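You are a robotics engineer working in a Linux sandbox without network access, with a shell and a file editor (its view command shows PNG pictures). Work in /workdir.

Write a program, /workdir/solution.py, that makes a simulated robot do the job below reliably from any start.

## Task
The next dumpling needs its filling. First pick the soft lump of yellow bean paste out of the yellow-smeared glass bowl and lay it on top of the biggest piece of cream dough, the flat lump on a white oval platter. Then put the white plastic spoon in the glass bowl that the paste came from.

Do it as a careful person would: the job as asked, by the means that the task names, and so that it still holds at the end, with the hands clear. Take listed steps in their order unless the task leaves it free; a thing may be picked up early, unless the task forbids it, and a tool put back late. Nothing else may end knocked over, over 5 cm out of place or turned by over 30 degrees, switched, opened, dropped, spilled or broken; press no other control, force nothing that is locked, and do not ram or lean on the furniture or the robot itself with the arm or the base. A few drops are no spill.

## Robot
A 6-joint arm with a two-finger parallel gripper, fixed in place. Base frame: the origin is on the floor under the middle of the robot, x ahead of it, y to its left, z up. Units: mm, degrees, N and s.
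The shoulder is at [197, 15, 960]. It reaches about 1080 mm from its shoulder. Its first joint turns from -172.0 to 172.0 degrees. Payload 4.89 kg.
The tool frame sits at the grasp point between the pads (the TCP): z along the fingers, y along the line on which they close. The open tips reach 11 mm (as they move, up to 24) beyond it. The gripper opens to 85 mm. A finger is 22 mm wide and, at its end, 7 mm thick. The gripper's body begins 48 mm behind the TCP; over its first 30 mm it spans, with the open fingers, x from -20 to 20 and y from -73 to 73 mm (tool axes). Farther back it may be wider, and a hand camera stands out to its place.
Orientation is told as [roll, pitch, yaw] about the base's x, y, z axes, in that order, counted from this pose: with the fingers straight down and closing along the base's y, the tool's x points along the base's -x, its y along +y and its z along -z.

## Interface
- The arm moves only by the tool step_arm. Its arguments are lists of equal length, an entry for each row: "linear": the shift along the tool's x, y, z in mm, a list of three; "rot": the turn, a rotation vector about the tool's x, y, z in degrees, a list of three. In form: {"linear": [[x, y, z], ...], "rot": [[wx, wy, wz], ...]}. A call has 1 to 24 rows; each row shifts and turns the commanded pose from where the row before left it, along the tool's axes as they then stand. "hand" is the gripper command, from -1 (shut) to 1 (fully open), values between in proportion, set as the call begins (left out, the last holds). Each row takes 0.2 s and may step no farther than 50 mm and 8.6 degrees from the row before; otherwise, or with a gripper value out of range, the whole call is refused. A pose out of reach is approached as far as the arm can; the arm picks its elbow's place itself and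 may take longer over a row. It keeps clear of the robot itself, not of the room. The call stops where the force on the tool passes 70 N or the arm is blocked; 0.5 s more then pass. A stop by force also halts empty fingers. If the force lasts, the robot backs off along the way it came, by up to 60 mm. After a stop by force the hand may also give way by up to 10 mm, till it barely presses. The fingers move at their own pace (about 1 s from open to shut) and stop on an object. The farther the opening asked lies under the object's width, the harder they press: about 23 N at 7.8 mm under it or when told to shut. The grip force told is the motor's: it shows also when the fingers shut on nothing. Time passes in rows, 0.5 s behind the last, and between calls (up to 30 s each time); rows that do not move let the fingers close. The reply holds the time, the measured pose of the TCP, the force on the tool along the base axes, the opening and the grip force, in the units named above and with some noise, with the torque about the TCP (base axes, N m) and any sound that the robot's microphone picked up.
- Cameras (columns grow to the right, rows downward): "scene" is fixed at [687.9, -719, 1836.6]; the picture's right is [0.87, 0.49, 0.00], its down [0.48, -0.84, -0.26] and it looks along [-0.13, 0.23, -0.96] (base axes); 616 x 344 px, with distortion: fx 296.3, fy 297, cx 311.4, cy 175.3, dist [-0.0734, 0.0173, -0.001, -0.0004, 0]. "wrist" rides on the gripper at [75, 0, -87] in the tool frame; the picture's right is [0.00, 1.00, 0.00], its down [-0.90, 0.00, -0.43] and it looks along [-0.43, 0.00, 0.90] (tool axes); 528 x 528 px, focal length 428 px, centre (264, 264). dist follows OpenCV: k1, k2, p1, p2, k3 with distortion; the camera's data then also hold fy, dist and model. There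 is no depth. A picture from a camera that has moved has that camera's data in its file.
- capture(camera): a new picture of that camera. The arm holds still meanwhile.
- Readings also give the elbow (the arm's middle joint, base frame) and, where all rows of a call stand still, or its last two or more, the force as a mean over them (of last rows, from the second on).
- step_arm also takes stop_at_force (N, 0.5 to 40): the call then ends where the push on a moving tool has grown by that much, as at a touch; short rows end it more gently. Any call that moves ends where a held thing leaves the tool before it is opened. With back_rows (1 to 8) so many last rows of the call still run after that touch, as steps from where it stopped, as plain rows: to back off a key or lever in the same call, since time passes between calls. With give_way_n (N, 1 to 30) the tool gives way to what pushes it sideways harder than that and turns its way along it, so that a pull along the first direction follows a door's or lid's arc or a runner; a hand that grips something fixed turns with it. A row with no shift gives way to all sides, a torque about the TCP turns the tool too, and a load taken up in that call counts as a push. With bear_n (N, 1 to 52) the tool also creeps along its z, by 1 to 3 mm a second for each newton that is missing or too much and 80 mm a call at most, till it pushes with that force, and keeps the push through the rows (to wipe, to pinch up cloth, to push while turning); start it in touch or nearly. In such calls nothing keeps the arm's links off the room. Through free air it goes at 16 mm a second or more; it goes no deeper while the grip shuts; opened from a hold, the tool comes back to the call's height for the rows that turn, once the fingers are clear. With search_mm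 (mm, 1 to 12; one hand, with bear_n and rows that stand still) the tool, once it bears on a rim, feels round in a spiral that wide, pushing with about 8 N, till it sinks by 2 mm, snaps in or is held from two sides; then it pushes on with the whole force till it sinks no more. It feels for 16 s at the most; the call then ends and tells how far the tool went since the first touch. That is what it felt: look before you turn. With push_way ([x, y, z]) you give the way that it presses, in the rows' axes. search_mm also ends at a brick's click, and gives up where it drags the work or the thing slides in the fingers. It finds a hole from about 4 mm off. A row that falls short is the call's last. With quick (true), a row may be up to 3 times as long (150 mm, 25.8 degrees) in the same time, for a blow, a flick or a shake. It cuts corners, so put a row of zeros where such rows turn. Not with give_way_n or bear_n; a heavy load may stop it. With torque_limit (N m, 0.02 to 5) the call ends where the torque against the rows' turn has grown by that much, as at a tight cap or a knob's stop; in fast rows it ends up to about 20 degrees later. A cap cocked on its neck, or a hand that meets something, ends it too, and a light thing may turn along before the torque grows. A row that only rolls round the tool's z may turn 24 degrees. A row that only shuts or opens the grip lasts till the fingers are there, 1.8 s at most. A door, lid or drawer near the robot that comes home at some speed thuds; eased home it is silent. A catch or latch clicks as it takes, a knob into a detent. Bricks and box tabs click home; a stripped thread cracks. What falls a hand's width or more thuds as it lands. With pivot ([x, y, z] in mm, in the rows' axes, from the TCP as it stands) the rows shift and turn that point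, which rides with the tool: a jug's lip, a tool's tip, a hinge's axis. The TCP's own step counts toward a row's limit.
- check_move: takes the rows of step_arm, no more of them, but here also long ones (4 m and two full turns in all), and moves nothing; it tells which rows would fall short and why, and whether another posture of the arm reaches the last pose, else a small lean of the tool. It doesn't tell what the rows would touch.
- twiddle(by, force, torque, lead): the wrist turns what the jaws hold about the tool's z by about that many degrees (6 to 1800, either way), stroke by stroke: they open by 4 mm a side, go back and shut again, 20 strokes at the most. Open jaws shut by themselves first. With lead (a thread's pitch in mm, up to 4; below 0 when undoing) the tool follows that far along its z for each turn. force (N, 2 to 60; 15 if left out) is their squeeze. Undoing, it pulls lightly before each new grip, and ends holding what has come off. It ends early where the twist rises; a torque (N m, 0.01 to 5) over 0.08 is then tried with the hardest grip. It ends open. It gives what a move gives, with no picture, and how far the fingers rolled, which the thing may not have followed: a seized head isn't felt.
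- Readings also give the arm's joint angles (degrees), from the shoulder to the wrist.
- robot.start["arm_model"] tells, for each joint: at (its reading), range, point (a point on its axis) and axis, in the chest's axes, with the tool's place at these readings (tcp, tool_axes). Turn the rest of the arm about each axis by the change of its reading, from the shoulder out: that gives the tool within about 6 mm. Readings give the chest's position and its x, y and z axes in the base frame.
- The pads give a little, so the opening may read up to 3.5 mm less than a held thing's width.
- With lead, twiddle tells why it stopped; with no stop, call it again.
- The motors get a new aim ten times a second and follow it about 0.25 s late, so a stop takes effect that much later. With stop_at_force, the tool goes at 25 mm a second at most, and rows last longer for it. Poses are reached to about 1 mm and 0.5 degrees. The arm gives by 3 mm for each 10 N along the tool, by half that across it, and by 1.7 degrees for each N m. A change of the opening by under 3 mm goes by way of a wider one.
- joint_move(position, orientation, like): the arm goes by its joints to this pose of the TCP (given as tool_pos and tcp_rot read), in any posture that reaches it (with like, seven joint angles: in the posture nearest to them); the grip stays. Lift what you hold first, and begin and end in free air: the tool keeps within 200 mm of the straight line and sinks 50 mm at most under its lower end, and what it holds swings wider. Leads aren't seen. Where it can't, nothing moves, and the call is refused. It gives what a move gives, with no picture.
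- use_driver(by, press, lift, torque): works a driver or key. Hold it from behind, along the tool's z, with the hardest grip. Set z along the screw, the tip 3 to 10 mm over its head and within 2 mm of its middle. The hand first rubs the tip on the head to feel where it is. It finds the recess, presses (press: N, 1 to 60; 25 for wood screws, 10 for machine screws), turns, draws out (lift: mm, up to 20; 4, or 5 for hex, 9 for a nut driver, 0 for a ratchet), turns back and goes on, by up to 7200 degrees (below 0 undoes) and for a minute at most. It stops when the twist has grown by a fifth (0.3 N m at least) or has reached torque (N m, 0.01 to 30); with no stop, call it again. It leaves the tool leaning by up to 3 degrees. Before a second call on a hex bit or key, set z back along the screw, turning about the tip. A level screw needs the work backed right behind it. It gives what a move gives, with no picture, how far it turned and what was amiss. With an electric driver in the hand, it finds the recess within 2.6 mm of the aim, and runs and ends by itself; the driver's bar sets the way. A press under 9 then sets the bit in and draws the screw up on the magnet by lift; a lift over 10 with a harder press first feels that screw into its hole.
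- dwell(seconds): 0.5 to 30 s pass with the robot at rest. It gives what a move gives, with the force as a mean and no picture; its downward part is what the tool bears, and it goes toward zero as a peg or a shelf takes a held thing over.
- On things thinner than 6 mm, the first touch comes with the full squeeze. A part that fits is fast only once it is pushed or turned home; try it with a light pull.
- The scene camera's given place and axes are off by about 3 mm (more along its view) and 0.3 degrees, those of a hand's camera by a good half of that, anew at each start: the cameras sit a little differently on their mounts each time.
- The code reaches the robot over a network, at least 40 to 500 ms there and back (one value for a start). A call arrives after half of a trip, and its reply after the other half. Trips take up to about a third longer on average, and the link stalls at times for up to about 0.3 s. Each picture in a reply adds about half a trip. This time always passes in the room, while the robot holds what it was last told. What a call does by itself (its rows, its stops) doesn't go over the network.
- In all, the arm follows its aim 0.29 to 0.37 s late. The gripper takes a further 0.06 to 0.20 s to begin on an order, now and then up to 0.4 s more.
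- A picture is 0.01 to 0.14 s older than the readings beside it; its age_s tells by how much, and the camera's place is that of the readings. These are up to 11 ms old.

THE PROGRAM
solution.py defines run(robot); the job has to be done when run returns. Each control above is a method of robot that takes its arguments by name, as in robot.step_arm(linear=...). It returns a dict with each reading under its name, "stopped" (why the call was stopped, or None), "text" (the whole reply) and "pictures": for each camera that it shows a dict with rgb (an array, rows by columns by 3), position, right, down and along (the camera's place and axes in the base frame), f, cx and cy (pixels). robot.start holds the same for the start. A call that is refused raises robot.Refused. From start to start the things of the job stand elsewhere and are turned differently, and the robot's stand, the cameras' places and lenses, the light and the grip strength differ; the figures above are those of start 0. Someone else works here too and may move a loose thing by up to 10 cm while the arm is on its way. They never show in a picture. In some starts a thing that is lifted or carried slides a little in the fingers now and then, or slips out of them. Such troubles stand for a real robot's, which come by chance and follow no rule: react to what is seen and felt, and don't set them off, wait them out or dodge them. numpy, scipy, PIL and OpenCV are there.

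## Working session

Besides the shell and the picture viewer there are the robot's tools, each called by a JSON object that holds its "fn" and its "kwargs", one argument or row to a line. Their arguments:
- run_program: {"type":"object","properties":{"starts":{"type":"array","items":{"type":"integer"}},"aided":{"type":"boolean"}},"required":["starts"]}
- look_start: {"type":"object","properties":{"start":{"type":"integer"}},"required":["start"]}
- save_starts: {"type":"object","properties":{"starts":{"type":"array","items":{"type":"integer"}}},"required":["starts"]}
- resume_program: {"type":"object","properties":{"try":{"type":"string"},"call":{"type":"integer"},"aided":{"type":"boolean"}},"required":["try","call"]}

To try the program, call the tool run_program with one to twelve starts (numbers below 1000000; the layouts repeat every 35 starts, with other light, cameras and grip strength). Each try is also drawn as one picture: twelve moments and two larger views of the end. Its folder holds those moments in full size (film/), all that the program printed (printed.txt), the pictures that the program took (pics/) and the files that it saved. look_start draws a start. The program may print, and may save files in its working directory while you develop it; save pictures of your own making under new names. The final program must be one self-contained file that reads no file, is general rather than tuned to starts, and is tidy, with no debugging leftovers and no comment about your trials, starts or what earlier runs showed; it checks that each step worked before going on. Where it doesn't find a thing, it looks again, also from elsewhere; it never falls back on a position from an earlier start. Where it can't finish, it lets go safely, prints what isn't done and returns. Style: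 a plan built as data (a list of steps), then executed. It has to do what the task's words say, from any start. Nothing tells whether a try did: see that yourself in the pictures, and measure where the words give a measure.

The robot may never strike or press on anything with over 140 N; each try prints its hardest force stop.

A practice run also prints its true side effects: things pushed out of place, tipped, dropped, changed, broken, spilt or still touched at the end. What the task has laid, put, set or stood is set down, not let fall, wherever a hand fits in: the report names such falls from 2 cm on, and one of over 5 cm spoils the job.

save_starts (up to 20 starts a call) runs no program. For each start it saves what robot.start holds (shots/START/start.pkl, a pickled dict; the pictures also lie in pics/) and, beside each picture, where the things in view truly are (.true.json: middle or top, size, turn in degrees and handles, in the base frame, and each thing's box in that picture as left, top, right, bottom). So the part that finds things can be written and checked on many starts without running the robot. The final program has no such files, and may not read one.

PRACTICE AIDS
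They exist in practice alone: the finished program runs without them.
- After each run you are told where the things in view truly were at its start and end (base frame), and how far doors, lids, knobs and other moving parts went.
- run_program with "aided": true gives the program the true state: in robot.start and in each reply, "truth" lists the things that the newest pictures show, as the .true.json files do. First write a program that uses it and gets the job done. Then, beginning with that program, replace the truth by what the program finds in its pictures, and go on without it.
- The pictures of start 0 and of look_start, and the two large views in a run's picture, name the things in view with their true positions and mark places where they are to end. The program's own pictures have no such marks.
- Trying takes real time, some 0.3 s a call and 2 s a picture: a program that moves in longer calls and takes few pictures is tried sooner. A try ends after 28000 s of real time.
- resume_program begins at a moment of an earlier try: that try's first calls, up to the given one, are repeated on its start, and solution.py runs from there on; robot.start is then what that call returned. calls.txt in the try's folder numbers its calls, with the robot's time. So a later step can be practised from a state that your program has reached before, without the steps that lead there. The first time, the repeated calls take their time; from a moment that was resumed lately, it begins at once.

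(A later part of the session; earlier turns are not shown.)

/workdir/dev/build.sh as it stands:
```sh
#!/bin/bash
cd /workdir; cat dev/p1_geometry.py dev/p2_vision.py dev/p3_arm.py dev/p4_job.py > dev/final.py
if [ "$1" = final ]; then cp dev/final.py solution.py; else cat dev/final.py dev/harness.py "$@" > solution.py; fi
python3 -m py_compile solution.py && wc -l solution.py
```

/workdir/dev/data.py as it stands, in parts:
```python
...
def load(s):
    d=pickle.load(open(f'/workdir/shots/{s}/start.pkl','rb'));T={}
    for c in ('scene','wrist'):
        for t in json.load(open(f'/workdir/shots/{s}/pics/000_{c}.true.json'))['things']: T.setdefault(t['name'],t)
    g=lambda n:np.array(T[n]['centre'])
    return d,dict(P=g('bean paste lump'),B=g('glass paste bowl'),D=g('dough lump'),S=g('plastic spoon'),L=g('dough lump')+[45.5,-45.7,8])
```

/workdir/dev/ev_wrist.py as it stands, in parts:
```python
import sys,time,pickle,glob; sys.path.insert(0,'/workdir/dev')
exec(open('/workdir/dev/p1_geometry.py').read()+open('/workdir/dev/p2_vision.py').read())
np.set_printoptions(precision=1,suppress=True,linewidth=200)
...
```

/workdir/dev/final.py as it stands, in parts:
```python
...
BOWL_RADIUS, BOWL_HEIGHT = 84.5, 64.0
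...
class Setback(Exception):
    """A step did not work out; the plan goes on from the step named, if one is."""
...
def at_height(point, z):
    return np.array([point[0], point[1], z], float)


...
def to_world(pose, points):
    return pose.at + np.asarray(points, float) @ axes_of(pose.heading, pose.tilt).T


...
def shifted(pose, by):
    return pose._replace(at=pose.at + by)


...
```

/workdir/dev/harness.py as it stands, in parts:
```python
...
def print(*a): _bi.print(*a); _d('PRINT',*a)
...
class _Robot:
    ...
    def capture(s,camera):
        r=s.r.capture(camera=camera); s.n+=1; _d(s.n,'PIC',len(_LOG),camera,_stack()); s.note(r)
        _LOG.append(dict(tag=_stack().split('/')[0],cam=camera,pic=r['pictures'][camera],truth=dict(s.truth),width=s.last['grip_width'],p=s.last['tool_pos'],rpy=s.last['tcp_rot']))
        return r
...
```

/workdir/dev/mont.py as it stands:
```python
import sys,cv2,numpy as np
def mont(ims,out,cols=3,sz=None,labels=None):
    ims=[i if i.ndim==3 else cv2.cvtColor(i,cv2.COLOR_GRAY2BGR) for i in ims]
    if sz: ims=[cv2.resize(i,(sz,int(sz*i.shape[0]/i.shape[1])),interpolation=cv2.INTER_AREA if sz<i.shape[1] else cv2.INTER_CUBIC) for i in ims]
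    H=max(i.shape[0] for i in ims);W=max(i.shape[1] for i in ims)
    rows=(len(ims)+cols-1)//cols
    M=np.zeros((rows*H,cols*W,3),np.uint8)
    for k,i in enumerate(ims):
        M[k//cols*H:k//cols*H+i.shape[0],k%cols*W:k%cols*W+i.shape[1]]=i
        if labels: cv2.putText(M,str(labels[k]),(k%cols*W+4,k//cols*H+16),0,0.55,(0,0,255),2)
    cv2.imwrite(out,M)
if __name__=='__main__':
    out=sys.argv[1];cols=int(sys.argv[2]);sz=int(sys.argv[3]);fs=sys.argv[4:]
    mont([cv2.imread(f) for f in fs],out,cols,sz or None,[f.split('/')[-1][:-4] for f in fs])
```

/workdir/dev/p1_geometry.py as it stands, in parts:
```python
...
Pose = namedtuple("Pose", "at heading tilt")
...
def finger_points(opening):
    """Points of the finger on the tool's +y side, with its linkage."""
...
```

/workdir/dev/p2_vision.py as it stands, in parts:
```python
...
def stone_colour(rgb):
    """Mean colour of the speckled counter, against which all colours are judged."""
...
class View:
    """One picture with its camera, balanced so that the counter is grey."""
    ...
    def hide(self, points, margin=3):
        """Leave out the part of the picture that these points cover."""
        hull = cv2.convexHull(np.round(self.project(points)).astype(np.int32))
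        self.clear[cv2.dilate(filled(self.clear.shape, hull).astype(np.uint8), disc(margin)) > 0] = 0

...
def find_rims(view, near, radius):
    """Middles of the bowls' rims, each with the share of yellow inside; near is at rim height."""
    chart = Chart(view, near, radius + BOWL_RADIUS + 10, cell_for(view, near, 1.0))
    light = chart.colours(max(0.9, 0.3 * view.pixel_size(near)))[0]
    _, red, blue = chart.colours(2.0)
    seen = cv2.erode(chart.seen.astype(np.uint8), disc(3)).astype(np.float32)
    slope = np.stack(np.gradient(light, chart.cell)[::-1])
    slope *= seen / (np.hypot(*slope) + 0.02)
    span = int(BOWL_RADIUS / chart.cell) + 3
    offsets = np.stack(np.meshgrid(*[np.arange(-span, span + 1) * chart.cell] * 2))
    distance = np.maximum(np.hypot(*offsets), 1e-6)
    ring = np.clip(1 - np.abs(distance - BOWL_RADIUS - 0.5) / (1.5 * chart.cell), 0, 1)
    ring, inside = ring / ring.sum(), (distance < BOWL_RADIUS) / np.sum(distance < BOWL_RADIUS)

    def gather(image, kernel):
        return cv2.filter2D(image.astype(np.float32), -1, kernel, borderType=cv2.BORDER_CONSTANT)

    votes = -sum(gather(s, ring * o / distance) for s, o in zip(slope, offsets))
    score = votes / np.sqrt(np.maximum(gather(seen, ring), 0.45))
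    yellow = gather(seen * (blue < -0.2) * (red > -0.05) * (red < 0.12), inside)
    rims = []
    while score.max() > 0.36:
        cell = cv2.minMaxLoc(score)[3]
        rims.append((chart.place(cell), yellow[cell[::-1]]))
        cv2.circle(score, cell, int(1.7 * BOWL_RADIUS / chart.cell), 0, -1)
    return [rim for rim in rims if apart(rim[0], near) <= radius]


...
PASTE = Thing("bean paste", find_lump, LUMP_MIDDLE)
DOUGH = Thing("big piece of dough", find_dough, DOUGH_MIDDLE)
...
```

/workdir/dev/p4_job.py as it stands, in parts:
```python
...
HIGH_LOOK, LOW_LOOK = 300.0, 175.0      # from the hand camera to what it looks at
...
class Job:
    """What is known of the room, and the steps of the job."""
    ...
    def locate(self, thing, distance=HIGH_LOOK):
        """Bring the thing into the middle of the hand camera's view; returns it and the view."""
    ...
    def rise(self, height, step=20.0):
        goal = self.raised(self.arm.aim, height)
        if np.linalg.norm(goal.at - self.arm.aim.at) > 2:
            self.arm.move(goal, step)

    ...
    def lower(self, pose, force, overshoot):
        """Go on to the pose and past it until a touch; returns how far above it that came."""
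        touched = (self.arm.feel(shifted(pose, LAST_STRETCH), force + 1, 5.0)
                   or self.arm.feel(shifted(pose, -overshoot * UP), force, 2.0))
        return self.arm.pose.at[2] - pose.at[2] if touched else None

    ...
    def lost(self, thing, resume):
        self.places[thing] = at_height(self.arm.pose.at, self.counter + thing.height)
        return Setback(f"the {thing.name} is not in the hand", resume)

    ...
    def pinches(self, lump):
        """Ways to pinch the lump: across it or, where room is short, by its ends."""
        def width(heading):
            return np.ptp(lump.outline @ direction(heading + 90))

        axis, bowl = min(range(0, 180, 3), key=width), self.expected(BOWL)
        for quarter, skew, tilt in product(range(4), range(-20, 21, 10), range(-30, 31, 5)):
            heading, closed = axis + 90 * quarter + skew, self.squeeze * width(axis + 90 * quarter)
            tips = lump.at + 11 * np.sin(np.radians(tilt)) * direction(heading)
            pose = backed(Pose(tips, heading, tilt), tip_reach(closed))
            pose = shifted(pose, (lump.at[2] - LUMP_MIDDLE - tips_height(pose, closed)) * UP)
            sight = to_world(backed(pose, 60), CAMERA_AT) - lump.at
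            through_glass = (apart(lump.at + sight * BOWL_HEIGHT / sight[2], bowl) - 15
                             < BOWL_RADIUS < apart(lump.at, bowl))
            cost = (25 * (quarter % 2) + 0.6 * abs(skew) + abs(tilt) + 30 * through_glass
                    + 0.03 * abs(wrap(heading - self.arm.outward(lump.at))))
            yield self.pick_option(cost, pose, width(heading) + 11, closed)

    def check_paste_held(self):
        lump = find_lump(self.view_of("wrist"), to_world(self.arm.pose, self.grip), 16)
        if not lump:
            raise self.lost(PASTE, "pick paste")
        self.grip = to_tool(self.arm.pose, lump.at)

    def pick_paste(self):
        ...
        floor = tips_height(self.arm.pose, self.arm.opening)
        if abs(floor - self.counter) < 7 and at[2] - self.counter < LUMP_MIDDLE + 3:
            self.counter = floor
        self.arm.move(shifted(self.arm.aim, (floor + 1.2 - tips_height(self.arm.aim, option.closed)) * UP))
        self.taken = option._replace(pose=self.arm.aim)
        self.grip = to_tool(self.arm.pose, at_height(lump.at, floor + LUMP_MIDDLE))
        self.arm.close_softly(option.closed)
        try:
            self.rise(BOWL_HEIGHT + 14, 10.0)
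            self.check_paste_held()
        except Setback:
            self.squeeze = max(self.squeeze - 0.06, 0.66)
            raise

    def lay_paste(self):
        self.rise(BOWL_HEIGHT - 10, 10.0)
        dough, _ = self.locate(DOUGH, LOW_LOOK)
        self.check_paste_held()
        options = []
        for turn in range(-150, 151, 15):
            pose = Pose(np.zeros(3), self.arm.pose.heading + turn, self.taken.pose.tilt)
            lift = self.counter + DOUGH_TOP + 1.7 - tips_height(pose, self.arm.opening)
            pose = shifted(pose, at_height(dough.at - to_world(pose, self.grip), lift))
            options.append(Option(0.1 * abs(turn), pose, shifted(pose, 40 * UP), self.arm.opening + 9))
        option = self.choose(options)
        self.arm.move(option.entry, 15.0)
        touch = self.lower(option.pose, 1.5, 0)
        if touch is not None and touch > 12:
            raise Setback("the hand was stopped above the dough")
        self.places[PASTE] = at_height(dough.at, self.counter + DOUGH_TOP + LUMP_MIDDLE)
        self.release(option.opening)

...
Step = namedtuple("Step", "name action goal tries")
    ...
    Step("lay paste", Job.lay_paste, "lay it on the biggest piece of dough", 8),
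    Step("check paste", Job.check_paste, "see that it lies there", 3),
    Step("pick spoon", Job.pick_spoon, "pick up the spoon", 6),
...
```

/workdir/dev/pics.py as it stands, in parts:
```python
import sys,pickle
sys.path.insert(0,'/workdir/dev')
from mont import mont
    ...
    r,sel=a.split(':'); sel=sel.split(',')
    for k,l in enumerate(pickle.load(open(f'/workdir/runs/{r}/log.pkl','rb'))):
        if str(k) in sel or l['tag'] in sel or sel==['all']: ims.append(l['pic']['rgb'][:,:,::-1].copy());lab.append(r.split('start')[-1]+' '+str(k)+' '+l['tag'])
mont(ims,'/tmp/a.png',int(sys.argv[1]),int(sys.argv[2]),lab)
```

```bash
cd /workdir; sed -n 22,32p runs/014_start12/calls.txt | cut -c1-200; for s in 0 16; do grep -E "close_softly|rise|lay_paste|TRUE bean|lower " runs/014_start$s/debug.txt | cut -c1-170 | head -24; done
cat > solution.py <<'EOF'
def run(robot):
    r=robot.capture(camera='wrist')
    print([ (t['name'],t['centre']) for t in r['truth'] if 'lump' in t['name']], robot.start['tool_pos'], robot.start['grip_width'])
EOF
```

```text
22 49.4 s capture
23 54.2 s step_arm
24 54.5 s capture
25 55.0 s capture
26 57.8 s step_arm
27 60.2 s step_arm
28 62.9 s step_arm
29 64.2 s step_arm
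30 66.9 s step_arm
31 68.8 s step_arm
32 69.0 s capture
      TRUE bean paste lump [671.0, -560.0, 805.0] None None
       lower 0.6924279046249922
16 t=36.4 pick_paste/close_softly/set_opening 1 {'hand': -0.34} [670.2, -559.5, 825.3] [0.0, -0.2, -47.9] w 27.8 0.0 F [0.6, -0.1, 0.0]  
17 t=38.2 pick_paste/close_softly/set_opening 1 {'hand': -0.41} [670.2, -559.5, 825.3] [0.0, -0.2, -47.9] w 25.4 0.1 F [0.3, -0.1, -0.4]  
18 t=39.9 pick_paste/close_softly/set_opening 1 {'hand': -0.49} [670.2, -559.5, 825.3] [0.0, -0.2, -47.9] w 21.3 0.1 F [0.3, 0.6, 0.1]  
19 t=41.2 pick_paste/close_softly/set_opening 1 {'hand': -0.57} [670.2, -559.5, 825.3] [0.0, -0.2, -47.9] w 18.6 0.2 F [0.5, -0.6, 0.3]  
20 t=44.2 pick_paste/rise/move/send 10 {} [670.1, -559.0, 902.3] [0.0, -0.2, -47.9] w 18.6 0.1 F [0.5, -0.5, 0.0]  
      TRUE bean paste lump [671.0, -560.0, 882.0] None None
22 t=48.2 lay_paste/locate/look/move/send 13 {} [704.6, -288.6, 886.7] [0.1, 5.1, -24.3] w 18.6 0.5 F [0.3, 0.8, -0.1]  
23 PIC 6 wrist lay_paste/locate/look/view_of
      TRUE bean paste lump [704.0, -288.0, 866.0] None None
24 PIC 7 wrist lay_paste/check_paste_held/view_of
25 t=51.2 lay_paste/move/send 5 {} [674.1, -279.0, 884.1] [0.1, -0.2, -24.3] w 18.6 0.4 F [0.2, 0.4, -0.4]  
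26 t=53.7 lay_paste/lower/feel/send 8 {'stop_at_force': 2.5} [674.9, -280.1, 856.0] [0.1, -0.2, -24.3] w 18.6 0.5 F [-0.6, 0.6, -0.1]  
27 t=56.5 lay_paste/lower/feel/send 9 {'stop_at_force': 1.5} [675.0, -280.2, 843.3] [0.1, -0.2, -24.3] w 18.6 0.2 F [0.3, -0.2, -0.1]  
       lower None
28 t=57.8 lay_paste/release/set_opening 1 {'hand': -0.35} [675.0, -280.2, 843.4] [0.1, -0.2, -24.3] w 27.4 0.1 F [0.5, -0.7, 0.1]  
29 t=60.5 lay_paste/release/rise/move/send 9 {} [674.6, -280.0, 944.5] [0.1, -0.2, -24.3] w 27.4 0.0 F [-0.2, 0.7, -0.3]  
      TRUE bean paste lump [676.0, -281.0, 821.0] None None
       lower 1.613316341091263
46 t=92.2 pick_spoon/rise/move/send 6 {} [780.3, -299.6, 921.2] [-0.1, -14.1, 5.2] w 9.7 22.4 F [-0.6, 0.1, -0.7]  
       lower 2.413602154749128
53 t=110.5 put_spoon/release/rise/move/send 9 {} [619.7, -748.5, 946.0] [-0.1, -16.0, -53.2] w 22.0 0.1 F [0.8, 0.4, -0.5]  
      TRUE bean paste lump [741.0, -560.0, 805.0] None None
       lower -3.6766709614593083
16 t=35.2 pick_paste/close_softly/set_opening 1 {'hand': -0.34} [739.2, -559.7, 826.1] [-0.3, 0.1, -44.9] w 28.0 0.1 F [0.4, 0.0, 0.0]  
17 t=36.9 pick_paste/close_softly/set_opening 1 {'hand': -0.41} [739.2, -559.7, 826.1] [-0.3, 0.1, -44.9] w 25.3 0.0 F [0.0, 0.0, 0.6]  
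18 t=38.5 pick_paste/close_softly/set_opening 1 {'hand': -0.49} [739.2, -559.7, 826.1] [-0.3, 0.1, -44.9] w 22.0 0.2 F [-0.4, 0.0, 0.6]  
19 t=40.2 pick_paste/close_softly/set_opening 1 {'hand': -0.57} [739.2, -559.7, 826.1] [-0.3, 0.1, -44.9] w 17.9 0.2 F [0.0, 0.0, 0.6]  
20 t=43.0 pick_paste/rise/move/send 10 {} [740.9, -558.3, 901.8] [-0.3, 0.1, -44.9] w 17.9 0.2 F [0.8, 0.3, 0.0]  
      TRUE bean paste lump [742.0, -560.0, 881.0] None None
22 t=46.7 lay_paste/locate/look/move/send 13 {} [769.3, -288.5, 891.7] [-0.2, 5.1, -22.2] w 17.9 0.7 F [-0.4, 0.1, -0.3]  
23 PIC 6 wrist lay_paste/locate/look/view_of
      TRUE bean paste lump [769.0, -288.0, 870.0] None None
24 PIC 7 wrist lay_paste/check_paste_held/view_of
25 t=49.4 lay_paste/move/send 5 {} [741.8, -280.7, 883.6] [-0.2, 0.0, -22.2] w 17.9 0.1 F [0.1, 0.1, 0.8]  
26 t=51.8 lay_paste/lower/feel/send 8 {'stop_at_force': 2.5} [740.8, -280.0, 854.7] [-0.1, -0.1, -22.2] w 17.9 0.7 F [-0.8, -0.5, 0.0]  
27 t=54.5 lay_paste/lower/feel/send 9 {'stop_at_force': 1.5} [741.1, -280.2, 843.8] [-0.1, -0.1, -22.2] w 17.9 0.3 F [-0.1, -0.2, -0.4]  
       lower None
28 t=55.7 lay_paste/release/set_opening 1 {'hand': -0.37} [741.1, -280.2, 843.8] [-0.1, -0.1, -22.2] w 27.0 0.0 F [1.0, 0.3, 0.6]  
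29 t=58.3 lay_paste/release/rise/move/send 9 {} [740.0, -278.3, 944.1] [-0.1, -0.1, -22.2] w 27.0 0.2 F [0.0, -0.5, 0.2]  
      TRUE bean paste lump [743.0, -281.0, 821.0] None None
       lower None
46 t=88.6 pick_spoon/rise/move/send 6 {} [823.7, -303.4, 917.6] [-0.1, -26.8, 6.1] w 11.0 44.6 F [-0.1, -0.4, -0.2]  
       lower 2.203481551038635
53 t=106.2 put_spoon/release/rise/move/send 10 {} [674.2, -726.4, 946.3] [0.3, -28.0, -50.0] w 22.1 0.0 F [1.0, 0.3, 0.0]  
```

{"fn": "resume_program", "kwargs": {
  "try": "014_start12",
  "call": 26,
  "aided": true
}}

```text
start 12: the program ran to its end; ended at 57 s after 1 calls; force stops 0; side effects: paste is still touched; picture: runs/015_start12/film.png
truly, at the start (base frame, mm): bean paste lump middle [706.0, -595.0, 805.0]; dough lump middle [712.0, -313.0, 810.0]; plastic spoon middle [824.0, -334.0, 823.0], turned -174.0 degrees; glass paste bowl middle [619.0, -658.0, 832.0], turned -3.0 degrees; leaf shred middle [547.0, -494.0, 801.0]; leaf shred middle [553.0, -503.0, 801.0]
truly, at the end (base frame, mm): bean paste lump middle [711.0, -315.0, 861.0]; dough lump middle [712.0, -313.0, 810.0]; plastic spoon middle [824.0, -334.0, 823.0], turned -174.0 degrees; glass paste bowl middle [619.0, -658.0, 832.0], turned -3.0 degrees; dough piece middle [741.0, -316.0, 811.0]; dough piece middle [749.0, -334.0, 811.0]; oval platter middle [758.0, -358.0, 818.0], turned -151.0 degrees; untied leaf parcel middle [806.0, -416.0, 810.0]; untied leaf parcel middle [775.0, -445.0, 811.0]; rice bowl middle [1013.0, -487.0, 826.0], turned -135.0 degrees; tied leaf parcel middle [1054.0, -221.0, 810.0]; tied leaf parcel middle [1064.0, -253.0, 813.0]; leaf tie middle [1083.0, -296.0, 817.0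]; glass oil bowl middle [956.0, -615.0, 832.0], turned -135.0 degrees; tied leaf parcel middle [1091.0, -224.0, 810.0]; leaf shred middle [1013.0, -581.0, 801.0]
truly, parts that move: top island drawer unit drawer slides from 0 (shut) to 475 (open) mm: 0 at the start, 0 to 0 on the way, 0 at the end; second island drawer unit drawer slides from 0 (shut) to 475 (open) mm: 0 at the start, 0 to 0 on the way, 0 at the end
[('bean paste lump', [711.0, -315.0, 861.0]), ('dough lump', [712.0, -313.0, 810.0])] [706.6, -313.2, 884.3] 29.0
```

```bash
cd /workdir; python3 - <<'EOF'
s=open('dev/p4_job.py').read()
s=s.replace('''            heading, closed = axis + 90 * quarter + skew, self.squeeze * width(axis + 90 * quarter)
''','''            heading, end_on = axis + 90 * quarter + skew, quarter % 2
            closed = (self.squeeze - 0.05 * end_on) * width(heading - skew)
''').replace("cost = (25 * (quarter % 2) +","cost = (25 * end_on +")
s=s.replace('raise self.lost(PASTE, "pick paste")','raise self.lost(PASTE, "check paste")')
s=s.replace('''        dough, _ = self.locate(DOUGH, LOW_LOOK)
        self.check_paste_held()
''','''        dough, _ = self.locate(DOUGH, LOW_LOOK)
''')
s=s.replace('''        touch = self.lower(option.pose, 1.5, 0)
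''','''        self.check_paste_held()
        pose = shifted(option.pose, at_height(dough.at - to_world(option.pose, self.grip), 0))
        touch = self.lower(pose, 1.5, 0)
''')
s=s.replace('''        self.rise(BOWL_HEIGHT - 10, 10.0)
''','''        self.rise(BOWL_HEIGHT - 10, 10.0)
        self.check_paste_held()
''')
s=s.replace('''            self.rise(BOWL_HEIGHT + 14, 10.0)
            self.check_paste_held()
        except Setback:
            self.squeeze = max(self.squeeze - 0.06, 0.66)
            raise
''','''            self.rise(BOWL_HEIGHT + 14, 10.0)
            self.check_paste_held()
        except Setback as setback:
            self.squeeze = max(self.squeeze - 0.06, 0.7)
            raise Setback(f"the lift failed: {setback}") from setback
''')
s=s.replace('''    Step("check paste", Job.check_paste, "see that it lies there", 3),''','''    Step("check paste", Job.check_paste, "see that it lies there", 5),''')
open('dev/p4_job.py','w').write(s)
EOF
dev/build.sh
```

```text
1017 solution.py
```

{"fn": "run_program", "kwargs": {
  "starts": [10,14,20,8,24,19,7,11,2,44,45,49],
  "aided": true
}}

```text
start 10: the program ran to its end; ended at 169 s after 91 calls; force stops 0; side effects: none; picture: runs/016_start10/film.png
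truly, at the start (base frame, mm): bean paste lump middle [671.0, -489.0, 805.0]; dough lump middle [677.0, -207.0, 810.0]; plastic spoon middle [788.0, -227.0, 823.0], turned -174.0 degrees; glass paste bowl middle [575.0, -539.0, 832.0], turned 18.0 degrees; leaf shred middle [512.0, -388.0, 801.0]; leaf shred middle [518.0, -397.0, 801.0]
truly, at the end (base frame, mm): bean paste lump middle [676.0, -203.0, 821.0]; dough lump middle [677.0, -207.0, 810.0]; plastic spoon middle [579.0, -543.0, 831.0], turned 133.0 degrees; glass paste bowl middle [575.0, -540.0, 832.0], turned 18.0 degrees; dough piece middle [706.0, -209.0, 811.0]; dough piece middle [714.0, -228.0, 811.0]; oval platter middle [723.0, -252.0, 818.0], turned -150.0 degrees; untied leaf parcel middle [771.0, -309.0, 810.0]; untied leaf parcel middle [739.0, -339.0, 811.0]; rice bowl middle [978.0, -381.0, 826.0], turned -135.0 degrees; tied leaf parcel middle [1029.0, -147.0, 813.0]; glass oil bowl middle [921.0, -508.0, 832.0], turned -135.0 degrees
truly, parts that move: top island drawer unit drawer slides from 0 (shut) to 475 (open) mm: 0 at the start, 0 to 0 on the way, 0 at the end
lay paste: the bean paste is not in the hand
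check paste: the paste does not lie on the dough
Done: the paste lies on the dough and the spoon in the paste bowl.

start 14: the program ran to its end; ended at 443 s after 245 calls; force stops 0; side effects: none; picture: runs/016_start14/film.png
truly, at the start (base frame, mm): bean paste lump middle [741.0, -489.0, 805.0]; dough lump middle [748.0, -207.0, 810.0]; plastic spoon middle [859.0, -227.0, 823.0], turned -174.0 degrees; glass paste bowl middle [638.0, -539.0, 832.0], turned -151.0 degrees; leaf shred middle [583.0, -388.0, 801.0]; leaf shred middle [588.0, -397.0, 801.0]
truly, at the end (base frame, mm): bean paste lump middle [749.0, -210.0, 821.0]; dough lump middle [748.0, -207.0, 810.0]; plastic spoon middle [861.0, -230.0, 823.0], turned -174.0 degrees; glass paste bowl middle [638.0, -539.0, 832.0], turned -151.0 degrees; oval platter middle [793.0, -252.0, 818.0], turned -151.0 degrees; dough piece middle [784.0, -228.0, 811.0]; dough piece middle [776.0, -209.0, 811.0]; untied leaf parcel middle [842.0, -309.0, 810.0]; untied leaf parcel middle [810.0, -339.0, 811.0]; rice bowl middle [1049.0, -381.0, 826.0], turned -135.0 degrees; tied leaf parcel middle [1099.0, -147.0, 813.0]; tied leaf parcel middle [1089.0, -115.0, 810.0]; leaf tie middle [1119.0, -189.0, 817.0]; tie offcut middle [1114.0, -168.0, 807.0]; glass oil bowl middle [992.0, -508.0, 832.0], turned -135.0 degrees; leaf shred middle [1049.0, -475.0, 801.0]
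truly, parts that move: top island drawer unit drawer slides from 0 (shut) to 475 (open) mm: 0 at the start, 0 to 0 on the way, 0 at the end
put spoon: the paste bowl cannot be seen clearly
put spoon: the paste bowl cannot be seen clearly
put spoon: the paste bowl cannot be seen clearly
put spoon: the paste bowl cannot be seen clearly
put spoon: the paste bowl cannot be seen clearly
put spoon: the paste bowl cannot be seen clearly
put spoon: the paste bowl cannot be seen clearly
put spoon: the paste bowl cannot be seen clearly
Not done: put it in the paste bowl; see that it lies there; see that the paste has stayed on the dough

start 20: the program ran to its end; ended at 160 s after 77 calls; force stops 0; side effects: none; picture: runs/016_start20/film.png
truly, at the start (base frame, mm): bean paste lump middle [706.0, -525.0, 805.0]; dough lump middle [712.0, -242.0, 810.0]; plastic spoon middle [824.0, -263.0, 823.0], turned -174.0 degrees; glass paste bowl middle [670.0, -621.0, 832.0], turned -136.0 degrees; dough piece middle [741.0, -245.0, 811.0]; dough piece middle [749.0, -263.0, 811.0]; oval platter middle [758.0, -288.0, 818.0], turned -151.0 degrees
truly, at the end (base frame, mm): bean paste lump middle [705.0, -242.0, 823.0]; dough lump middle [712.0, -242.0, 810.0]; plastic spoon middle [681.0, -629.0, 831.0], turned 134.0 degrees; glass paste bowl middle [671.0, -622.0, 832.0], turned -136.0 degrees; dough piece middle [741.0, -245.0, 811.0]; dough piece middle [748.0, -262.0, 811.0]; oval platter middle [758.0, -288.0, 818.0], turned -150.0 degrees; untied leaf parcel middle [806.0, -345.0, 810.0]; untied leaf parcel middle [775.0, -375.0, 811.0]; rice bowl middle [1013.0, -417.0, 826.0], turned -135.0 degrees; glass oil bowl middle [956.0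, -544.0, 832.0], turned -135.0 degrees
truly, parts that move: top island drawer unit drawer slides from 0 (shut) to 475 (open) mm: 0 at the start, 0 to 0 on the way, 0 at the end
pick paste: the lift failed: the bean paste is not in the hand
lay paste: the bean paste is not in the hand
Done: the paste lies on the dough and the spoon in the paste bowl.

start 8: the program ran to its end; ended at 314 s after 213 calls; force stops 0; side effects: none; picture: runs/016_start8/film.png
truly, at the start (base frame, mm): bean paste lump middle [706.0, -595.0, 805.0]; dough lump middle [712.0, -313.0, 810.0]; plastic spoon middle [824.0, -334.0, 823.0], turned -174.0 degrees; glass paste bowl middle [615.0, -672.0, 832.0], turned 162.0 degrees; leaf shred middle [547.0, -494.0, 801.0]; leaf shred middle [553.0, -503.0, 801.0]
truly, at the end (base frame, mm): dough lump middle [712.0, -313.0, 810.0]; plastic spoon middle [823.0, -337.0, 823.0], turned -175.0 degrees; glass paste bowl middle [615.0, -672.0, 832.0], turned 162.0 degrees; oval platter middle [758.0, -358.0, 818.0], turned -151.0 degrees; dough piece middle [749.0, -334.0, 811.0]; dough piece middle [741.0, -315.0, 811.0]; untied leaf parcel middle [806.0, -416.0, 810.0]; untied leaf parcel middle [775.0, -445.0, 811.0]; rice bowl middle [1013.0, -487.0, 826.0], turned -135.0 degrees; leaf tie middle [1083.0, -296.0, 817.0]; tie offcut middle [1079.0, -274.0, 807.0]; glass oil bowl middle [956.0, -614.0, 832.0], turned -135.0 degrees; leaf shred middle [553.0, -503.0, 801.0]; oval platter middle [1142.0, -264.0, 818.0], turned -113.0 degrees; tied leaf parcel middle [1133.0, -228.0, 810.0]; tie offcut middle [1158.0, -281.0, 807.0]
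truly, parts that move: top island drawer unit drawer slides from 0 (shut) to 475 (open) mm: 0 at the start, 0 to 0 on the way, 0 at the end
put spoon: the paste bowl cannot be seen clearly
put spoon: the paste bowl cannot be seen clearly
put spoon: the paste bowl cannot be seen clearly
put spoon: the paste bowl cannot be seen clearly
put spoon: the paste bowl cannot be seen clearly
put spoon: the paste bowl cannot be seen clearly
put spoon: the paste bowl cannot be seen clearly
put spoon: the paste bowl cannot be seen clearly
Not done: put it in the paste bowl; see that it lies there; see that the paste has stayed on the dough

start 24: the program ran to its end; ended at 390 s after 197 calls; force stops 0; side effects: spoon was dropped, not set down; plastic spoon was let fall 8 cm into its place; picture: runs/016_start24/film.png
truly, at the start (base frame, mm): bean paste lump middle [671.0, -560.0, 805.0]; dough lump middle [677.0, -277.0, 810.0]; plastic spoon middle [788.0, -298.0, 823.0], turned -174.0 degrees; glass paste bowl middle [569.0, -626.0, 832.0], turned 91.0 degrees; dough piece middle [706.0, -280.0, 811.0]; dough piece middle [713.0, -298.0, 811.0]; oval platter middle [723.0, -323.0, 818.0], turned -151.0 degrees
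truly, at the end (base frame, mm): bean paste lump middle [678.0, -280.0, 821.0]; dough lump middle [677.0, -277.0, 810.0]; plastic spoon middle [575.0, -660.0, 835.0], turned 84.0 degrees; glass paste bowl middle [569.0, -627.0, 832.0], turned 91.0 degrees; untied leaf parcel middle [739.0, -410.0, 811.0]; untied leaf parcel middle [771.0, -380.0, 810.0]; oval platter middle [723.0, -323.0, 818.0], turned -151.0 degrees; glass oil bowl middle [921.0, -579.0, 832.0], turned -135.0 degrees; dough piece middle [713.0, -298.0, 811.0]; dough piece middle [706.0, -280.0, 811.0]; dinner plate middle [297.0, -820.0, 812.0], turned -135.0 degrees; bean tub lid middle [499.0, -1015.0, 897.0], turned -135.0 degrees; bean tub middle [499.0, -1015.0, 850.0], turned -135.0 degrees; banana leaf middle [974.0, -712.0, 801.0]
truly, parts that move: top island drawer unit drawer slides from 0 (shut) to 475 (open) mm: 0 at the start, 0 to 0 on the way, 0 at the end
put spoon: the paste bowl cannot be seen clearly
put spoon: the paste bowl cannot be seen clearly
put spoon: the paste bowl cannot be seen clearly
put spoon: the arm was stopped (stopped in row 8: the held thing left the tool; the commanded pose is now the measured one)
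put spoon: the spoon is not in the hand
put spoon: the paste bowl cannot be seen clearly
put spoon: the paste bowl cannot be seen clearly
put spoon: the paste bowl cannot be seen clearly
Not done: put it in the paste bowl; see that it lies there; see that the paste has stayed on the dough

start 19: the program ran to its end; ended at 127 s after 58 calls; force stops 0; side effects: none; picture: runs/016_start19/film.png
truly, at the start (base frame, mm): bean paste lump middle [741.0, -560.0, 805.0]; dough lump middle [748.0, -277.0, 810.0]; plastic spoon middle [859.0, -298.0, 823.0], turned -174.0 degrees; glass paste bowl middle [721.0, -680.0, 832.0], turned -168.0 degrees; leaf shred middle [582.0, -459.0, 801.0]; leaf shred middle [588.0, -468.0, 801.0]; dough piece middle [776.0, -280.0, 811.0]; dough piece middle [784.0, -298.0, 811.0]; oval platter middle [793.0, -323.0, 818.0], turned -151.0 degrees; untied leaf parcel middle [810.0, -410.0, 811.0]; untied leaf parcel middle [842.0, -380.0, 810.0]
truly, at the end (base frame, mm): bean paste lump middle [746.0, -279.0, 821.0]; dough lump middle [748.0, -277.0, 810.0]; plastic spoon middle [732.0, -691.0, 832.0], turned 134.0 degrees; glass paste bowl middle [722.0, -680.0, 832.0], turned -168.0 degrees; dough piece middle [776.0, -280.0, 811.0]; dough piece middle [784.0, -298.0, 811.0]; oval platter middle [793.0, -323.0, 818.0], turned -151.0 degrees; untied leaf parcel middle [842.0, -380.0, 810.0]; untied leaf parcel middle [810.0, -410.0, 811.0]; leaf shred middle [582.0, -459.0, 801.0]; leaf shred middle [588.0, -468.0, 801.0]; rice bowl middle [1049.0, -452.0, 826.0], turned -135.0 degrees; tied leaf parcel middle [1089.0, -186.0, 810.0]; tied leaf parcel middle [1099.0, -218.0, 813.0]; leaf tie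 middle [1119.0, -260.0, 817.0]; glass oil bowl middle [992.0, -579.0, 832.0], turned -135.0 degrees
truly, parts that move: top island drawer unit drawer slides from 0 (shut) to 475 (open) mm: 0 at the start, 0 to 0 on the way, 0 at the end
Done: the paste lies on the dough and the spoon in the paste bowl.

start 7: the program ran to its end; ended at 118 s after 59 calls; force stops 0; side effects: none; picture: runs/016_start7/film.png
truly, at the start (base frame, mm): bean paste lump middle [671.0, -489.0, 805.0]; dough lump middle [677.0, -207.0, 810.0]; plastic spoon middle [788.0, -227.0, 823.0], turned -174.0 degrees; glass paste bowl middle [598.0, -593.0, 832.0], turned -141.0 degrees
truly, at the end (base frame, mm): bean paste lump middle [674.0, -208.0, 821.0]; dough lump middle [677.0, -207.0, 810.0]; plastic spoon middle [605.0, -602.0, 831.0], turned 132.0 degrees; glass paste bowl middle [598.0, -593.0, 832.0], turned -141.0 degrees; dough piece middle [706.0, -209.0, 811.0]; dough piece middle [714.0, -228.0, 811.0]; oval platter middle [723.0, -252.0, 818.0], turned -150.0 degrees; untied leaf parcel middle [771.0, -309.0, 810.0]; untied leaf parcel middle [739.0, -339.0, 811.0]; leaf shred middle [518.0, -397.0, 801.0]; rice bowl middle [978.0, -381.0, 826.0], turned -135.0 degrees; tied leaf parcel middle [1018.0, -115.0, 810.0]; top island drawer unit drawer middle [691.0, -460.0, 684.0], slid to 0.0 (shut 0.0, open 475.0); glass oil bowl middle [921.0, -508.0, 832.0], turned -135.0 degrees; tied leaf parcel middle [1056.0, -118.0, 810.0]
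truly, parts that move: top island drawer unit drawer slides from 0 (shut) to 475 (open) mm: 0 at the start, 0 to 0 on the way, 0 at the end; second island drawer unit drawer slides from 0 (shut) to 475 (open) mm: 0 at the start, 0 to 0 on the way, 0 at the end
Done: the paste lies on the dough and the spoon in the paste bowl.

start 11: the program ran to its end; ended at 169 s after 88 calls; force stops 0; side effects: none; picture: runs/016_start11/film.png
truly, at the start (base frame, mm): bean paste lump middle [741.0, -560.0, 805.0]; dough lump middle [748.0, -277.0, 810.0]; plastic spoon middle [859.0, -298.0, 823.0], turned -174.0 degrees; glass paste bowl middle [727.0, -759.0, 832.0], turned -174.0 degrees; dough piece middle [776.0, -280.0, 811.0]; dough piece middle [784.0, -298.0, 811.0]; oval platter middle [793.0, -323.0, 818.0], turned -150.0 degrees
truly, at the end (base frame, mm): bean paste lump middle [745.0, -278.0, 823.0]; dough lump middle [748.0, -277.0, 810.0]; plastic spoon middle [740.0, -775.0, 834.0], turned 131.0 degrees; glass paste bowl middle [727.0, -760.0, 832.0], turned -174.0 degrees; dough piece middle [748.0, -297.0, 817.0]; dough piece middle [784.0, -298.0, 811.0]; oval platter middle [793.0, -323.0, 818.0], turned -150.0 degrees; untied leaf parcel middle [842.0, -380.0, 810.0]; untied leaf parcel middle [810.0, -410.0, 811.0]; rice bowl middle [1049.0, -452.0, 826.0], turned -135.0 degrees; tied leaf parcel middle [1089.0, -185.0, 810.0]; glass oil bowl middle [992.0, -579.0, 832.0], turned -135.0 degrees
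truly, parts that move: top island drawer unit drawer slides from 0 (shut) to 475 (open) mm: 0 at the start, 0 to 0 on the way, 0 at the end
check paste: the paste does not lie on the dough
Done: the paste lies on the dough and the spoon in the paste bowl.

start 2: the program ran to its end; ended at 395 s after 241 calls; force stops 0; side effects: none; picture: runs/016_start2/film.png
truly, at the start (base frame, mm): bean paste lump middle [777.0, -524.0, 805.0]; dough lump middle [783.0, -242.0, 810.0]; plastic spoon middle [894.0, -263.0, 823.0], turned -174.0 degrees; glass paste bowl middle [697.0, -717.0, 832.0], turned -106.0 degrees
truly, at the end (base frame, mm): bean paste lump middle [786.0, -245.0, 821.0]; dough lump middle [783.0, -242.0, 810.0]; plastic spoon middle [892.0, -264.0, 822.0], turned -173.0 degrees; glass paste bowl middle [697.0, -717.0, 832.0], turned -106.0 degrees; oval platter middle [829.0, -287.0, 818.0], turned -150.0 degrees; dough piece middle [817.0, -262.0, 811.0]; dough piece middle [812.0, -245.0, 811.0]; untied leaf parcel middle [877.0, -345.0, 810.0]; untied leaf parcel middle [845.0, -374.0, 811.0]; rice bowl middle [1084.0, -417.0, 826.0], turned -135.0 degrees; tied leaf parcel middle [1135.0, -182.0, 813.0]; tied leaf parcel middle [1125.0, -150.0, 810.0]; leaf tie middle [1154.0, -225.0, 817.0]; glass oil bowl middle [1027.0, -544.0, 832.0], turned -135.0 degrees; tied leaf parcel middle [1162.0, -153.0, 810.0]; leaf shred middle [1084.0, -510.0, 801.0]
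truly, parts that move: top island drawer unit drawer slides from 0 (shut) to 475 (open) mm: 0 at the start, 0 to 0 on the way, 0 at the end
put spoon: the paste bowl cannot be seen clearly
put spoon: the paste bowl cannot be seen clearly
put spoon: the paste bowl cannot be seen clearly
put spoon: the paste bowl cannot be seen clearly
put spoon: the paste bowl cannot be seen clearly
put spoon: the paste bowl cannot be seen clearly
put spoon: the paste bowl cannot be seen clearly
put spoon: the paste bowl cannot be seen clearly
Not done: put it in the paste bowl; see that it lies there; see that the paste has stayed on the dough

start 44: the program ran to its end; ended at 363 s after 249 calls; force stops 0; side effects: none; picture: runs/016_start44/film.png
truly, at the start (base frame, mm): bean paste lump middle [741.0, -560.0, 805.0]; dough lump middle [748.0, -277.0, 810.0]; plastic spoon middle [859.0, -298.0, 823.0], turned -174.0 degrees; glass paste bowl middle [658.0, -753.0, 832.0], turned -56.0 degrees; dinner plate middle [368.0, -820.0, 812.0], turned -135.0 degrees
truly, at the end (base frame, mm): bean paste lump middle [745.0, -273.0, 821.0]; dough lump middle [748.0, -277.0, 810.0]; plastic spoon middle [858.0, -297.0, 823.0], turned -174.0 degrees; glass paste bowl middle [658.0, -753.0, 832.0], turned -56.0 degrees; oval platter middle [793.0, -323.0, 818.0], turned -151.0 degrees; dough piece middle [783.0, -298.0, 811.0]; dough piece middle [776.0, -280.0, 811.0]; untied leaf parcel middle [842.0, -380.0, 810.0]; untied leaf parcel middle [810.0, -410.0, 811.0]; rice bowl middle [1049.0, -452.0, 826.0], turned -135.0 degrees; tied leaf parcel middle [1099.0, -218.0, 813.0]; leaf tie middle [1119.0, -260.0, 817.0]; glass oil bowl middle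 [992.0, -579.0, 832.0], turned -135.0 degrees; leaf shred middle [1049.0, -546.0, 801.0]; oval platter middle [1178.0, -228.0, 818.0], turned -113.0 degrees; tied leaf parcel middle [1168.0, -193.0, 810.0]
truly, parts that move: top island drawer unit drawer slides from 0 (shut) to 475 (open) mm: 0 at the start, 0 to 0 on the way, 0 at the end
put spoon: the paste bowl cannot be seen clearly
put spoon: the paste bowl cannot be seen clearly
put spoon: the paste bowl cannot be seen clearly
put spoon: the paste bowl cannot be seen clearly
put spoon: the paste bowl cannot be seen clearly
put spoon: the paste bowl cannot be seen clearly
put spoon: the paste bowl cannot be seen clearly
put spoon: the paste bowl cannot be seen clearly
Not done: put it in the paste bowl; see that it lies there; see that the paste has stayed on the dough

start 45: the program ran to its end; ended at 477 s after 245 calls; force stops 0; side effects: none; picture: runs/016_start45/film.png
truly, at the start (base frame, mm): bean paste lump middle [671.0, -489.0, 805.0]; dough lump middle [677.0, -207.0, 810.0]; plastic spoon middle [788.0, -227.0, 823.0], turned -174.0 degrees; glass paste bowl middle [575.0, -539.0, 832.0], turned 18.0 degrees; dough piece middle [706.0, -209.0, 811.0]; dough piece middle [713.0, -228.0, 811.0]; oval platter middle [723.0, -252.0, 818.0], turned -150.0 degrees; untied leaf parcel middle [771.0, -309.0, 810.0]; untied leaf parcel middle [739.0, -339.0, 811.0]
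truly, at the end (base frame, mm): dough lump middle [677.0, -207.0, 810.0]; plastic spoon middle [784.0, -229.0, 822.0], turned -174.0 degrees; glass paste bowl middle [575.0, -539.0, 832.0], turned 18.0 degrees; oval platter middle [723.0, -252.0, 818.0], turned -150.0 degrees; dough piece middle [709.0, -227.0, 811.0]; dough piece middle [705.0, -209.0, 811.0]; untied leaf parcel middle [771.0, -309.0, 810.0]; untied leaf parcel middle [739.0, -339.0, 811.0]; rice bowl middle [978.0, -381.0, 826.0], turned -135.0 degrees; tied leaf parcel middle [1029.0, -147.0, 813.0]; leaf tie middle [1048.0, -189.0, 817.0]; tie offcut middle [1043.0, -168.0, 807.0]; glass oil bowl middle [921.0, -508.0, 832.0], turned -135.0 degrees; leaf shred middle [978.0, -475.0, 801.0]; oval platter middle [1107.0, -157.0, 818.0], turned -113.0 degrees; tied leaf parcel middle [1098.0, -122.0, 810.0]
truly, parts that move: top island drawer unit drawer slides from 0 (shut) to 475 (open) mm: 0 at the start, 0 to 0 on the way, 0 at the end
put spoon: the paste bowl cannot be seen clearly
put spoon: the paste bowl cannot be seen clearly
put spoon: the paste bowl cannot be seen clearly
put spoon: the paste bowl cannot be seen clearly
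put spoon: the paste bowl cannot be seen clearly
put spoon: the paste bowl cannot be seen clearly
put spoon: the paste bowl cannot be seen clearly
put spoon: the paste bowl cannot be seen clearly
Not done: put it in the paste bowl; see that it lies there; see that the paste has stayed on the dough

start 49: the program ran to its end; ended at 141 s after 74 calls; force stops 0; side effects: none; picture: runs/016_start49/film.png
truly, at the start (base frame, mm): bean paste lump middle [741.0, -489.0, 805.0]; dough lump middle [748.0, -207.0, 810.0]; plastic spoon middle [859.0, -227.0, 823.0], turned -174.0 degrees; glass paste bowl middle [638.0, -539.0, 832.0], turned -151.0 degrees; leaf shred middle [583.0, -388.0, 801.0]; leaf shred middle [588.0, -397.0, 801.0]; dinner plate middle [368.0, -749.0, 812.0], turned -135.0 degrees
truly, at the end (base frame, mm): bean paste lump middle [749.0, -208.0, 821.0]; dough lump middle [748.0, -207.0, 810.0]; plastic spoon middle [649.0, -549.0, 832.0], turned 137.0 degrees; glass paste bowl middle [638.0, -539.0, 832.0], turned -151.0 degrees; dough piece middle [776.0, -209.0, 811.0]; dough piece middle [783.0, -227.0, 811.0]; oval platter middle [793.0, -252.0, 818.0], turned -150.0 degrees; untied leaf parcel middle [842.0, -309.0, 810.0]; untied leaf parcel middle [810.0, -339.0, 811.0]; rice bowl middle [1049.0, -381.0, 826.0], turned -135.0 degrees; tied leaf parcel middle [1089.0, -115.0, 810.0]; tied leaf parcel middle [1099.0, -147.0, 813.0]; leaf tie middle [1119.0, -189.0, 817.0]; glass oil bowl middle [992.0, -508.0, 832.0], turned -135.0 degrees
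truly, parts that move: top island drawer unit drawer slides from 0 (shut) to 475 (open) mm: 0 at the start, 0 to 0 on the way, 0 at the end; second island drawer unit drawer slides from 0 (shut) to 475 (open) mm: 0 at the start, 0 to 0 on the way, 0 at the end; third island drawer unit drawer slides from 0 (shut) to 475 (open) mm: 0 at the start, 0 to 0 on the way, 0 at the end
Done: the paste lies on the dough and the spoon in the paste bowl.
```

```bash
cd /workdir; cat > /tmp/t4.py <<'EOF'
import sys,time,pickle,glob; sys.path.insert(0,'/workdir/dev')
src=open('/workdir/dev/p1_geometry.py').read()+open('/workdir/dev/p2_vision.py').read().replace("yellow[cell[::-1]]))","yellow[cell[::-1]],score.max()))").replace("score.max() > 0.36","score.max() > 0.15")
exec(src)
from mont import mont
np.set_printoptions(legacy='1.25',precision=2,suppress=True,linewidth=200)
ims=[];lab=[]
for r in sorted(glob.glob('/workdir/runs/016_start*')):
    log=pickle.load(open(r+'/log.pkl','rb')); stone=stone_colour(log[0]['pic']['rgb'])
    k,l=[(k,l) for k,l in enumerate(log) if l['tag']=='put_spoon'][0]
    v=View(l['pic'],stone);P=Pose(np.array(l['p']),l['rpy'][2],-l['rpy'][1])
    for s in (1,-1): v.hide(to_world(P,finger_points(l['width'])*[1,s,1]))
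    B=np.array(l['truth']['glass paste bowl']['centre'])
    print(r[-8:],[( (a-B)[:2],round(y,3),round(sc,2)) for a,y,sc in find_rims(v,at_height(B,864),120)])
    ims.append(l['pic']['rgb'][:,:,::-1].copy());lab.append(r[-8:])
mont(ims,'/tmp/a.png',6,260,lab)
EOF
python3 /tmp/t4.py; grep -n -B12 -A45 "left the tool" runs/016_start24/debug.txt | grep -v "find_rims\|spot\|PIC" | cut -c1-190
```

```text
_start10 [(array([ 1.5, -0.5]), 0.107, 0.37)]
_start11 [(array([-0.5,  0.5]), 0.088, 0.58)]
_start14 [(array([1.5, 1.5]), 0.107, 0.27)]
_start19 [(array([ 0.5, -0.5]), 0.093, 0.39)]
6_start2 [(array([4.5, 2.5]), 0.105, 0.29)]
_start20 [(array([ 3.5, -0.5]), 0.119, 0.53)]
_start24 [(array([-0.5, -4.5]), 0.094, 0.29)]
_start44 [(array([0.5, 0.5]), 0.067, 0.52)]
_start45 [(array([ 4.5, -3.5]), 0.097, 0.33)]
_start49 [(array([3.5, 0.5]), 0.111, 0.33)]
6_start7 [(array([-0.5, -1.5]), 0.114, 0.48)]
6_start8 [(array([ 3.5, -4.5]), 0.09, 0.34)]
234-PRINT put spoon: the paste bowl cannot be seen clearly
235-111 t=226.5 put_spoon/locate/look/move/send 8 {} [586.4, -644.0, 938.3] [0.0, 5.0, -50.7] w 8.2 21.6 F [0.1, -1.3, -0.2]  
237-      TRUE plastic spoon [583.0, -640.0, 907.0] 129.0 13
240-113 t=229.0 put_spoon/locate/search/rise/move/send 3 {} [587.0, -644.1, 943.6] [0.0, 5.0, -50.7] w 8.2 21.7 F [0.1, -0.2, -0.3]  
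241-114 t=231.4 put_spoon/locate/search/look/move/send 7 {} [566.2, -619.4, 1057.3] [0.0, 5.0, -50.7] w 8.2 21.7 F [0.9, 0.0, -0.5]  
243-      TRUE plastic spoon [563.0, -615.0, 1026.0] 129.0 13
246:116 t=234.8 put_spoon/locate/look/move/send 8 {} [564.9, -660.7, 938.3] [0.1, 5.1, -50.7] w 0.0 15.9 F [0.4, -0.2, 0.1] stopped in row 8: the held thing left the tool; the commanded pose
247:PRINT put spoon: the arm was stopped (stopped in row 8: the held thing left the tool; the commanded pose is now the measured one)
248-PRINT put spoon: the spoon is not in the hand
249-117 t=236.4 pick_spoon/rise/move/send 3 {} [564.9, -660.7, 945.8] [0.1, 5.1, -50.7] w 0.0 15.8 F [0.7, 1.1, -0.4]  
250-118 t=238.3 pick_spoon/locate/look/move/send 4 {} [557.9, -653.0, 1017.2] [0.1, 5.0, -52.6] w 0.0 15.6 F [0.7, -0.5, 0.4]  
252-      TRUE plastic spoon [576.0, -661.0, 835.0] 82.0 28
253-       fit_spoon (1, (array([ 581.1, -665.5,  819.6]), -95.0, 17.8), 0.8)
257-120 t=242.1 pick_spoon/second_look/look/move/send 4 {} [512.9, -694.7, 1014.4] [0.2, 2.1, -51.8] w 0.0 15.3 F [0.6, 0.9, 0.4]  
259-       fit_spoon (2, (array([ 577.9, -661.9,  835.4]), -96.5, 26.1), 0.77)
263-       choose (1.0, (array([ 578. , -660.8,  854.5]), -96.5, 28.1), 28.0, None, 'counter', 799.9)
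264-123 t=249.9 pick_spoon/hover/set_opening 1 {'hand': -0.34} [513.0, -694.7, 1014.3] [0.2, 2.1, -51.8] w 28.0 0.0 F [-0.5, 1.5, 0.1]  
265-124 t=252.9 pick_spoon/hover/move/send 10 {} [582.9, -618.2, 946.2] [-0.2, -28.0, -96.3] w 28.0 0.0 F [-0.1, -0.1, 0.2]  
266-125 t=256.2 pick_spoon/hover/feel/send 11 {'stop_at_force': 4.0} [580.7, -637.1, 911.2] [-0.2, -28.0, -96.3] w 28.0 0.1 F [1.5, -0.8, 0.0]  
268-       fit_spoon (1, (array([ 576. , -662.4,  835.9]), -98.4, 28.4), 0.8)
269-127 t=260.4 pick_spoon/lower/feel/send 12 {'stop_at_force': 3.5} [575.9, -659.8, 867.4] [-0.2, -28.0, -96.3] w 28.0 0.1 F [-0.1, 0.3, 0.5]  
270-128 t=264.1 pick_spoon/lower/feel/send 13 {'stop_at_force': 2.5} [576.1, -660.3, 846.4] [-0.2, -28.0, -96.3] w 28.0 0.2 F [-0.7, -0.2, -0.1]  
271-       lower None
272-129 t=265.7 pick_spoon/move/send 3 {} [576.2, -659.3, 847.9] [-0.2, -28.0, -96.3] w 28.0 0.0 F [0.8, -0.4, 0.0]  
273-130 t=267.4 pick_spoon/set_opening 1 {'hand': -1.0} [576.2, -659.3, 847.9] [-0.2, -28.0, -96.3] w 10.0 21.4 F [-0.6, -0.3, 0.9]  
274-131 t=269.4 pick_spoon/move/send 5 {} [575.5, -663.3, 862.7] [-0.2, -28.0, -96.3] w 10.0 21.3 F [0.6, 0.4, -0.1]  
275-132 t=271.7 pick_spoon/rise/move/send 6 {} [578.9, -631.8, 919.9] [-0.2, -28.0, -96.3] w 10.0 21.9 F [0.3, -0.8, 0.0]  
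276-133 t=274.9 put_spoon/locate/look/move/send 11 {} [584.8, -645.5, 939.6] [0.3, 5.1, -50.8] w 10.0 21.7 F [-0.7, 0.4, -0.1]  
278-      TRUE plastic spoon [581.0, -641.0, 929.0] 128.0 6
281-135 t=277.4 put_spoon/locate/search/rise/move/send 3 {} [584.9, -645.6, 945.9] [0.3, 5.1, -50.8] w 10.0 21.4 F [-0.1, -0.5, -0.2]  
282-136 t=279.9 put_spoon/locate/search/look/move/send 7 {} [563.4, -622.0, 1059.7] [0.0, 5.3, -50.9] w 10.0 21.4 F [0.1, 0.6, -0.1]  
284-      TRUE plastic spoon [560.0, -617.0, 1048.0] 128.0 6
287-138 t=283.4 put_spoon/locate/look/move/send 8 {} [563.3, -663.3, 939.8] [0.0, 5.3, -50.9] w 10.0 21.6 F [-0.1, 1.0, -0.7]  
289-      TRUE plastic spoon [560.0, -659.0, 929.0] 128.0 6
292-140 t=285.8 put_spoon/locate/search/rise/move/send 3 {} [563.4, -663.9, 945.4] [0.0, 5.4, -50.9] w 10.0 21.2 F [0.4, 0.0, -0.2]  
```

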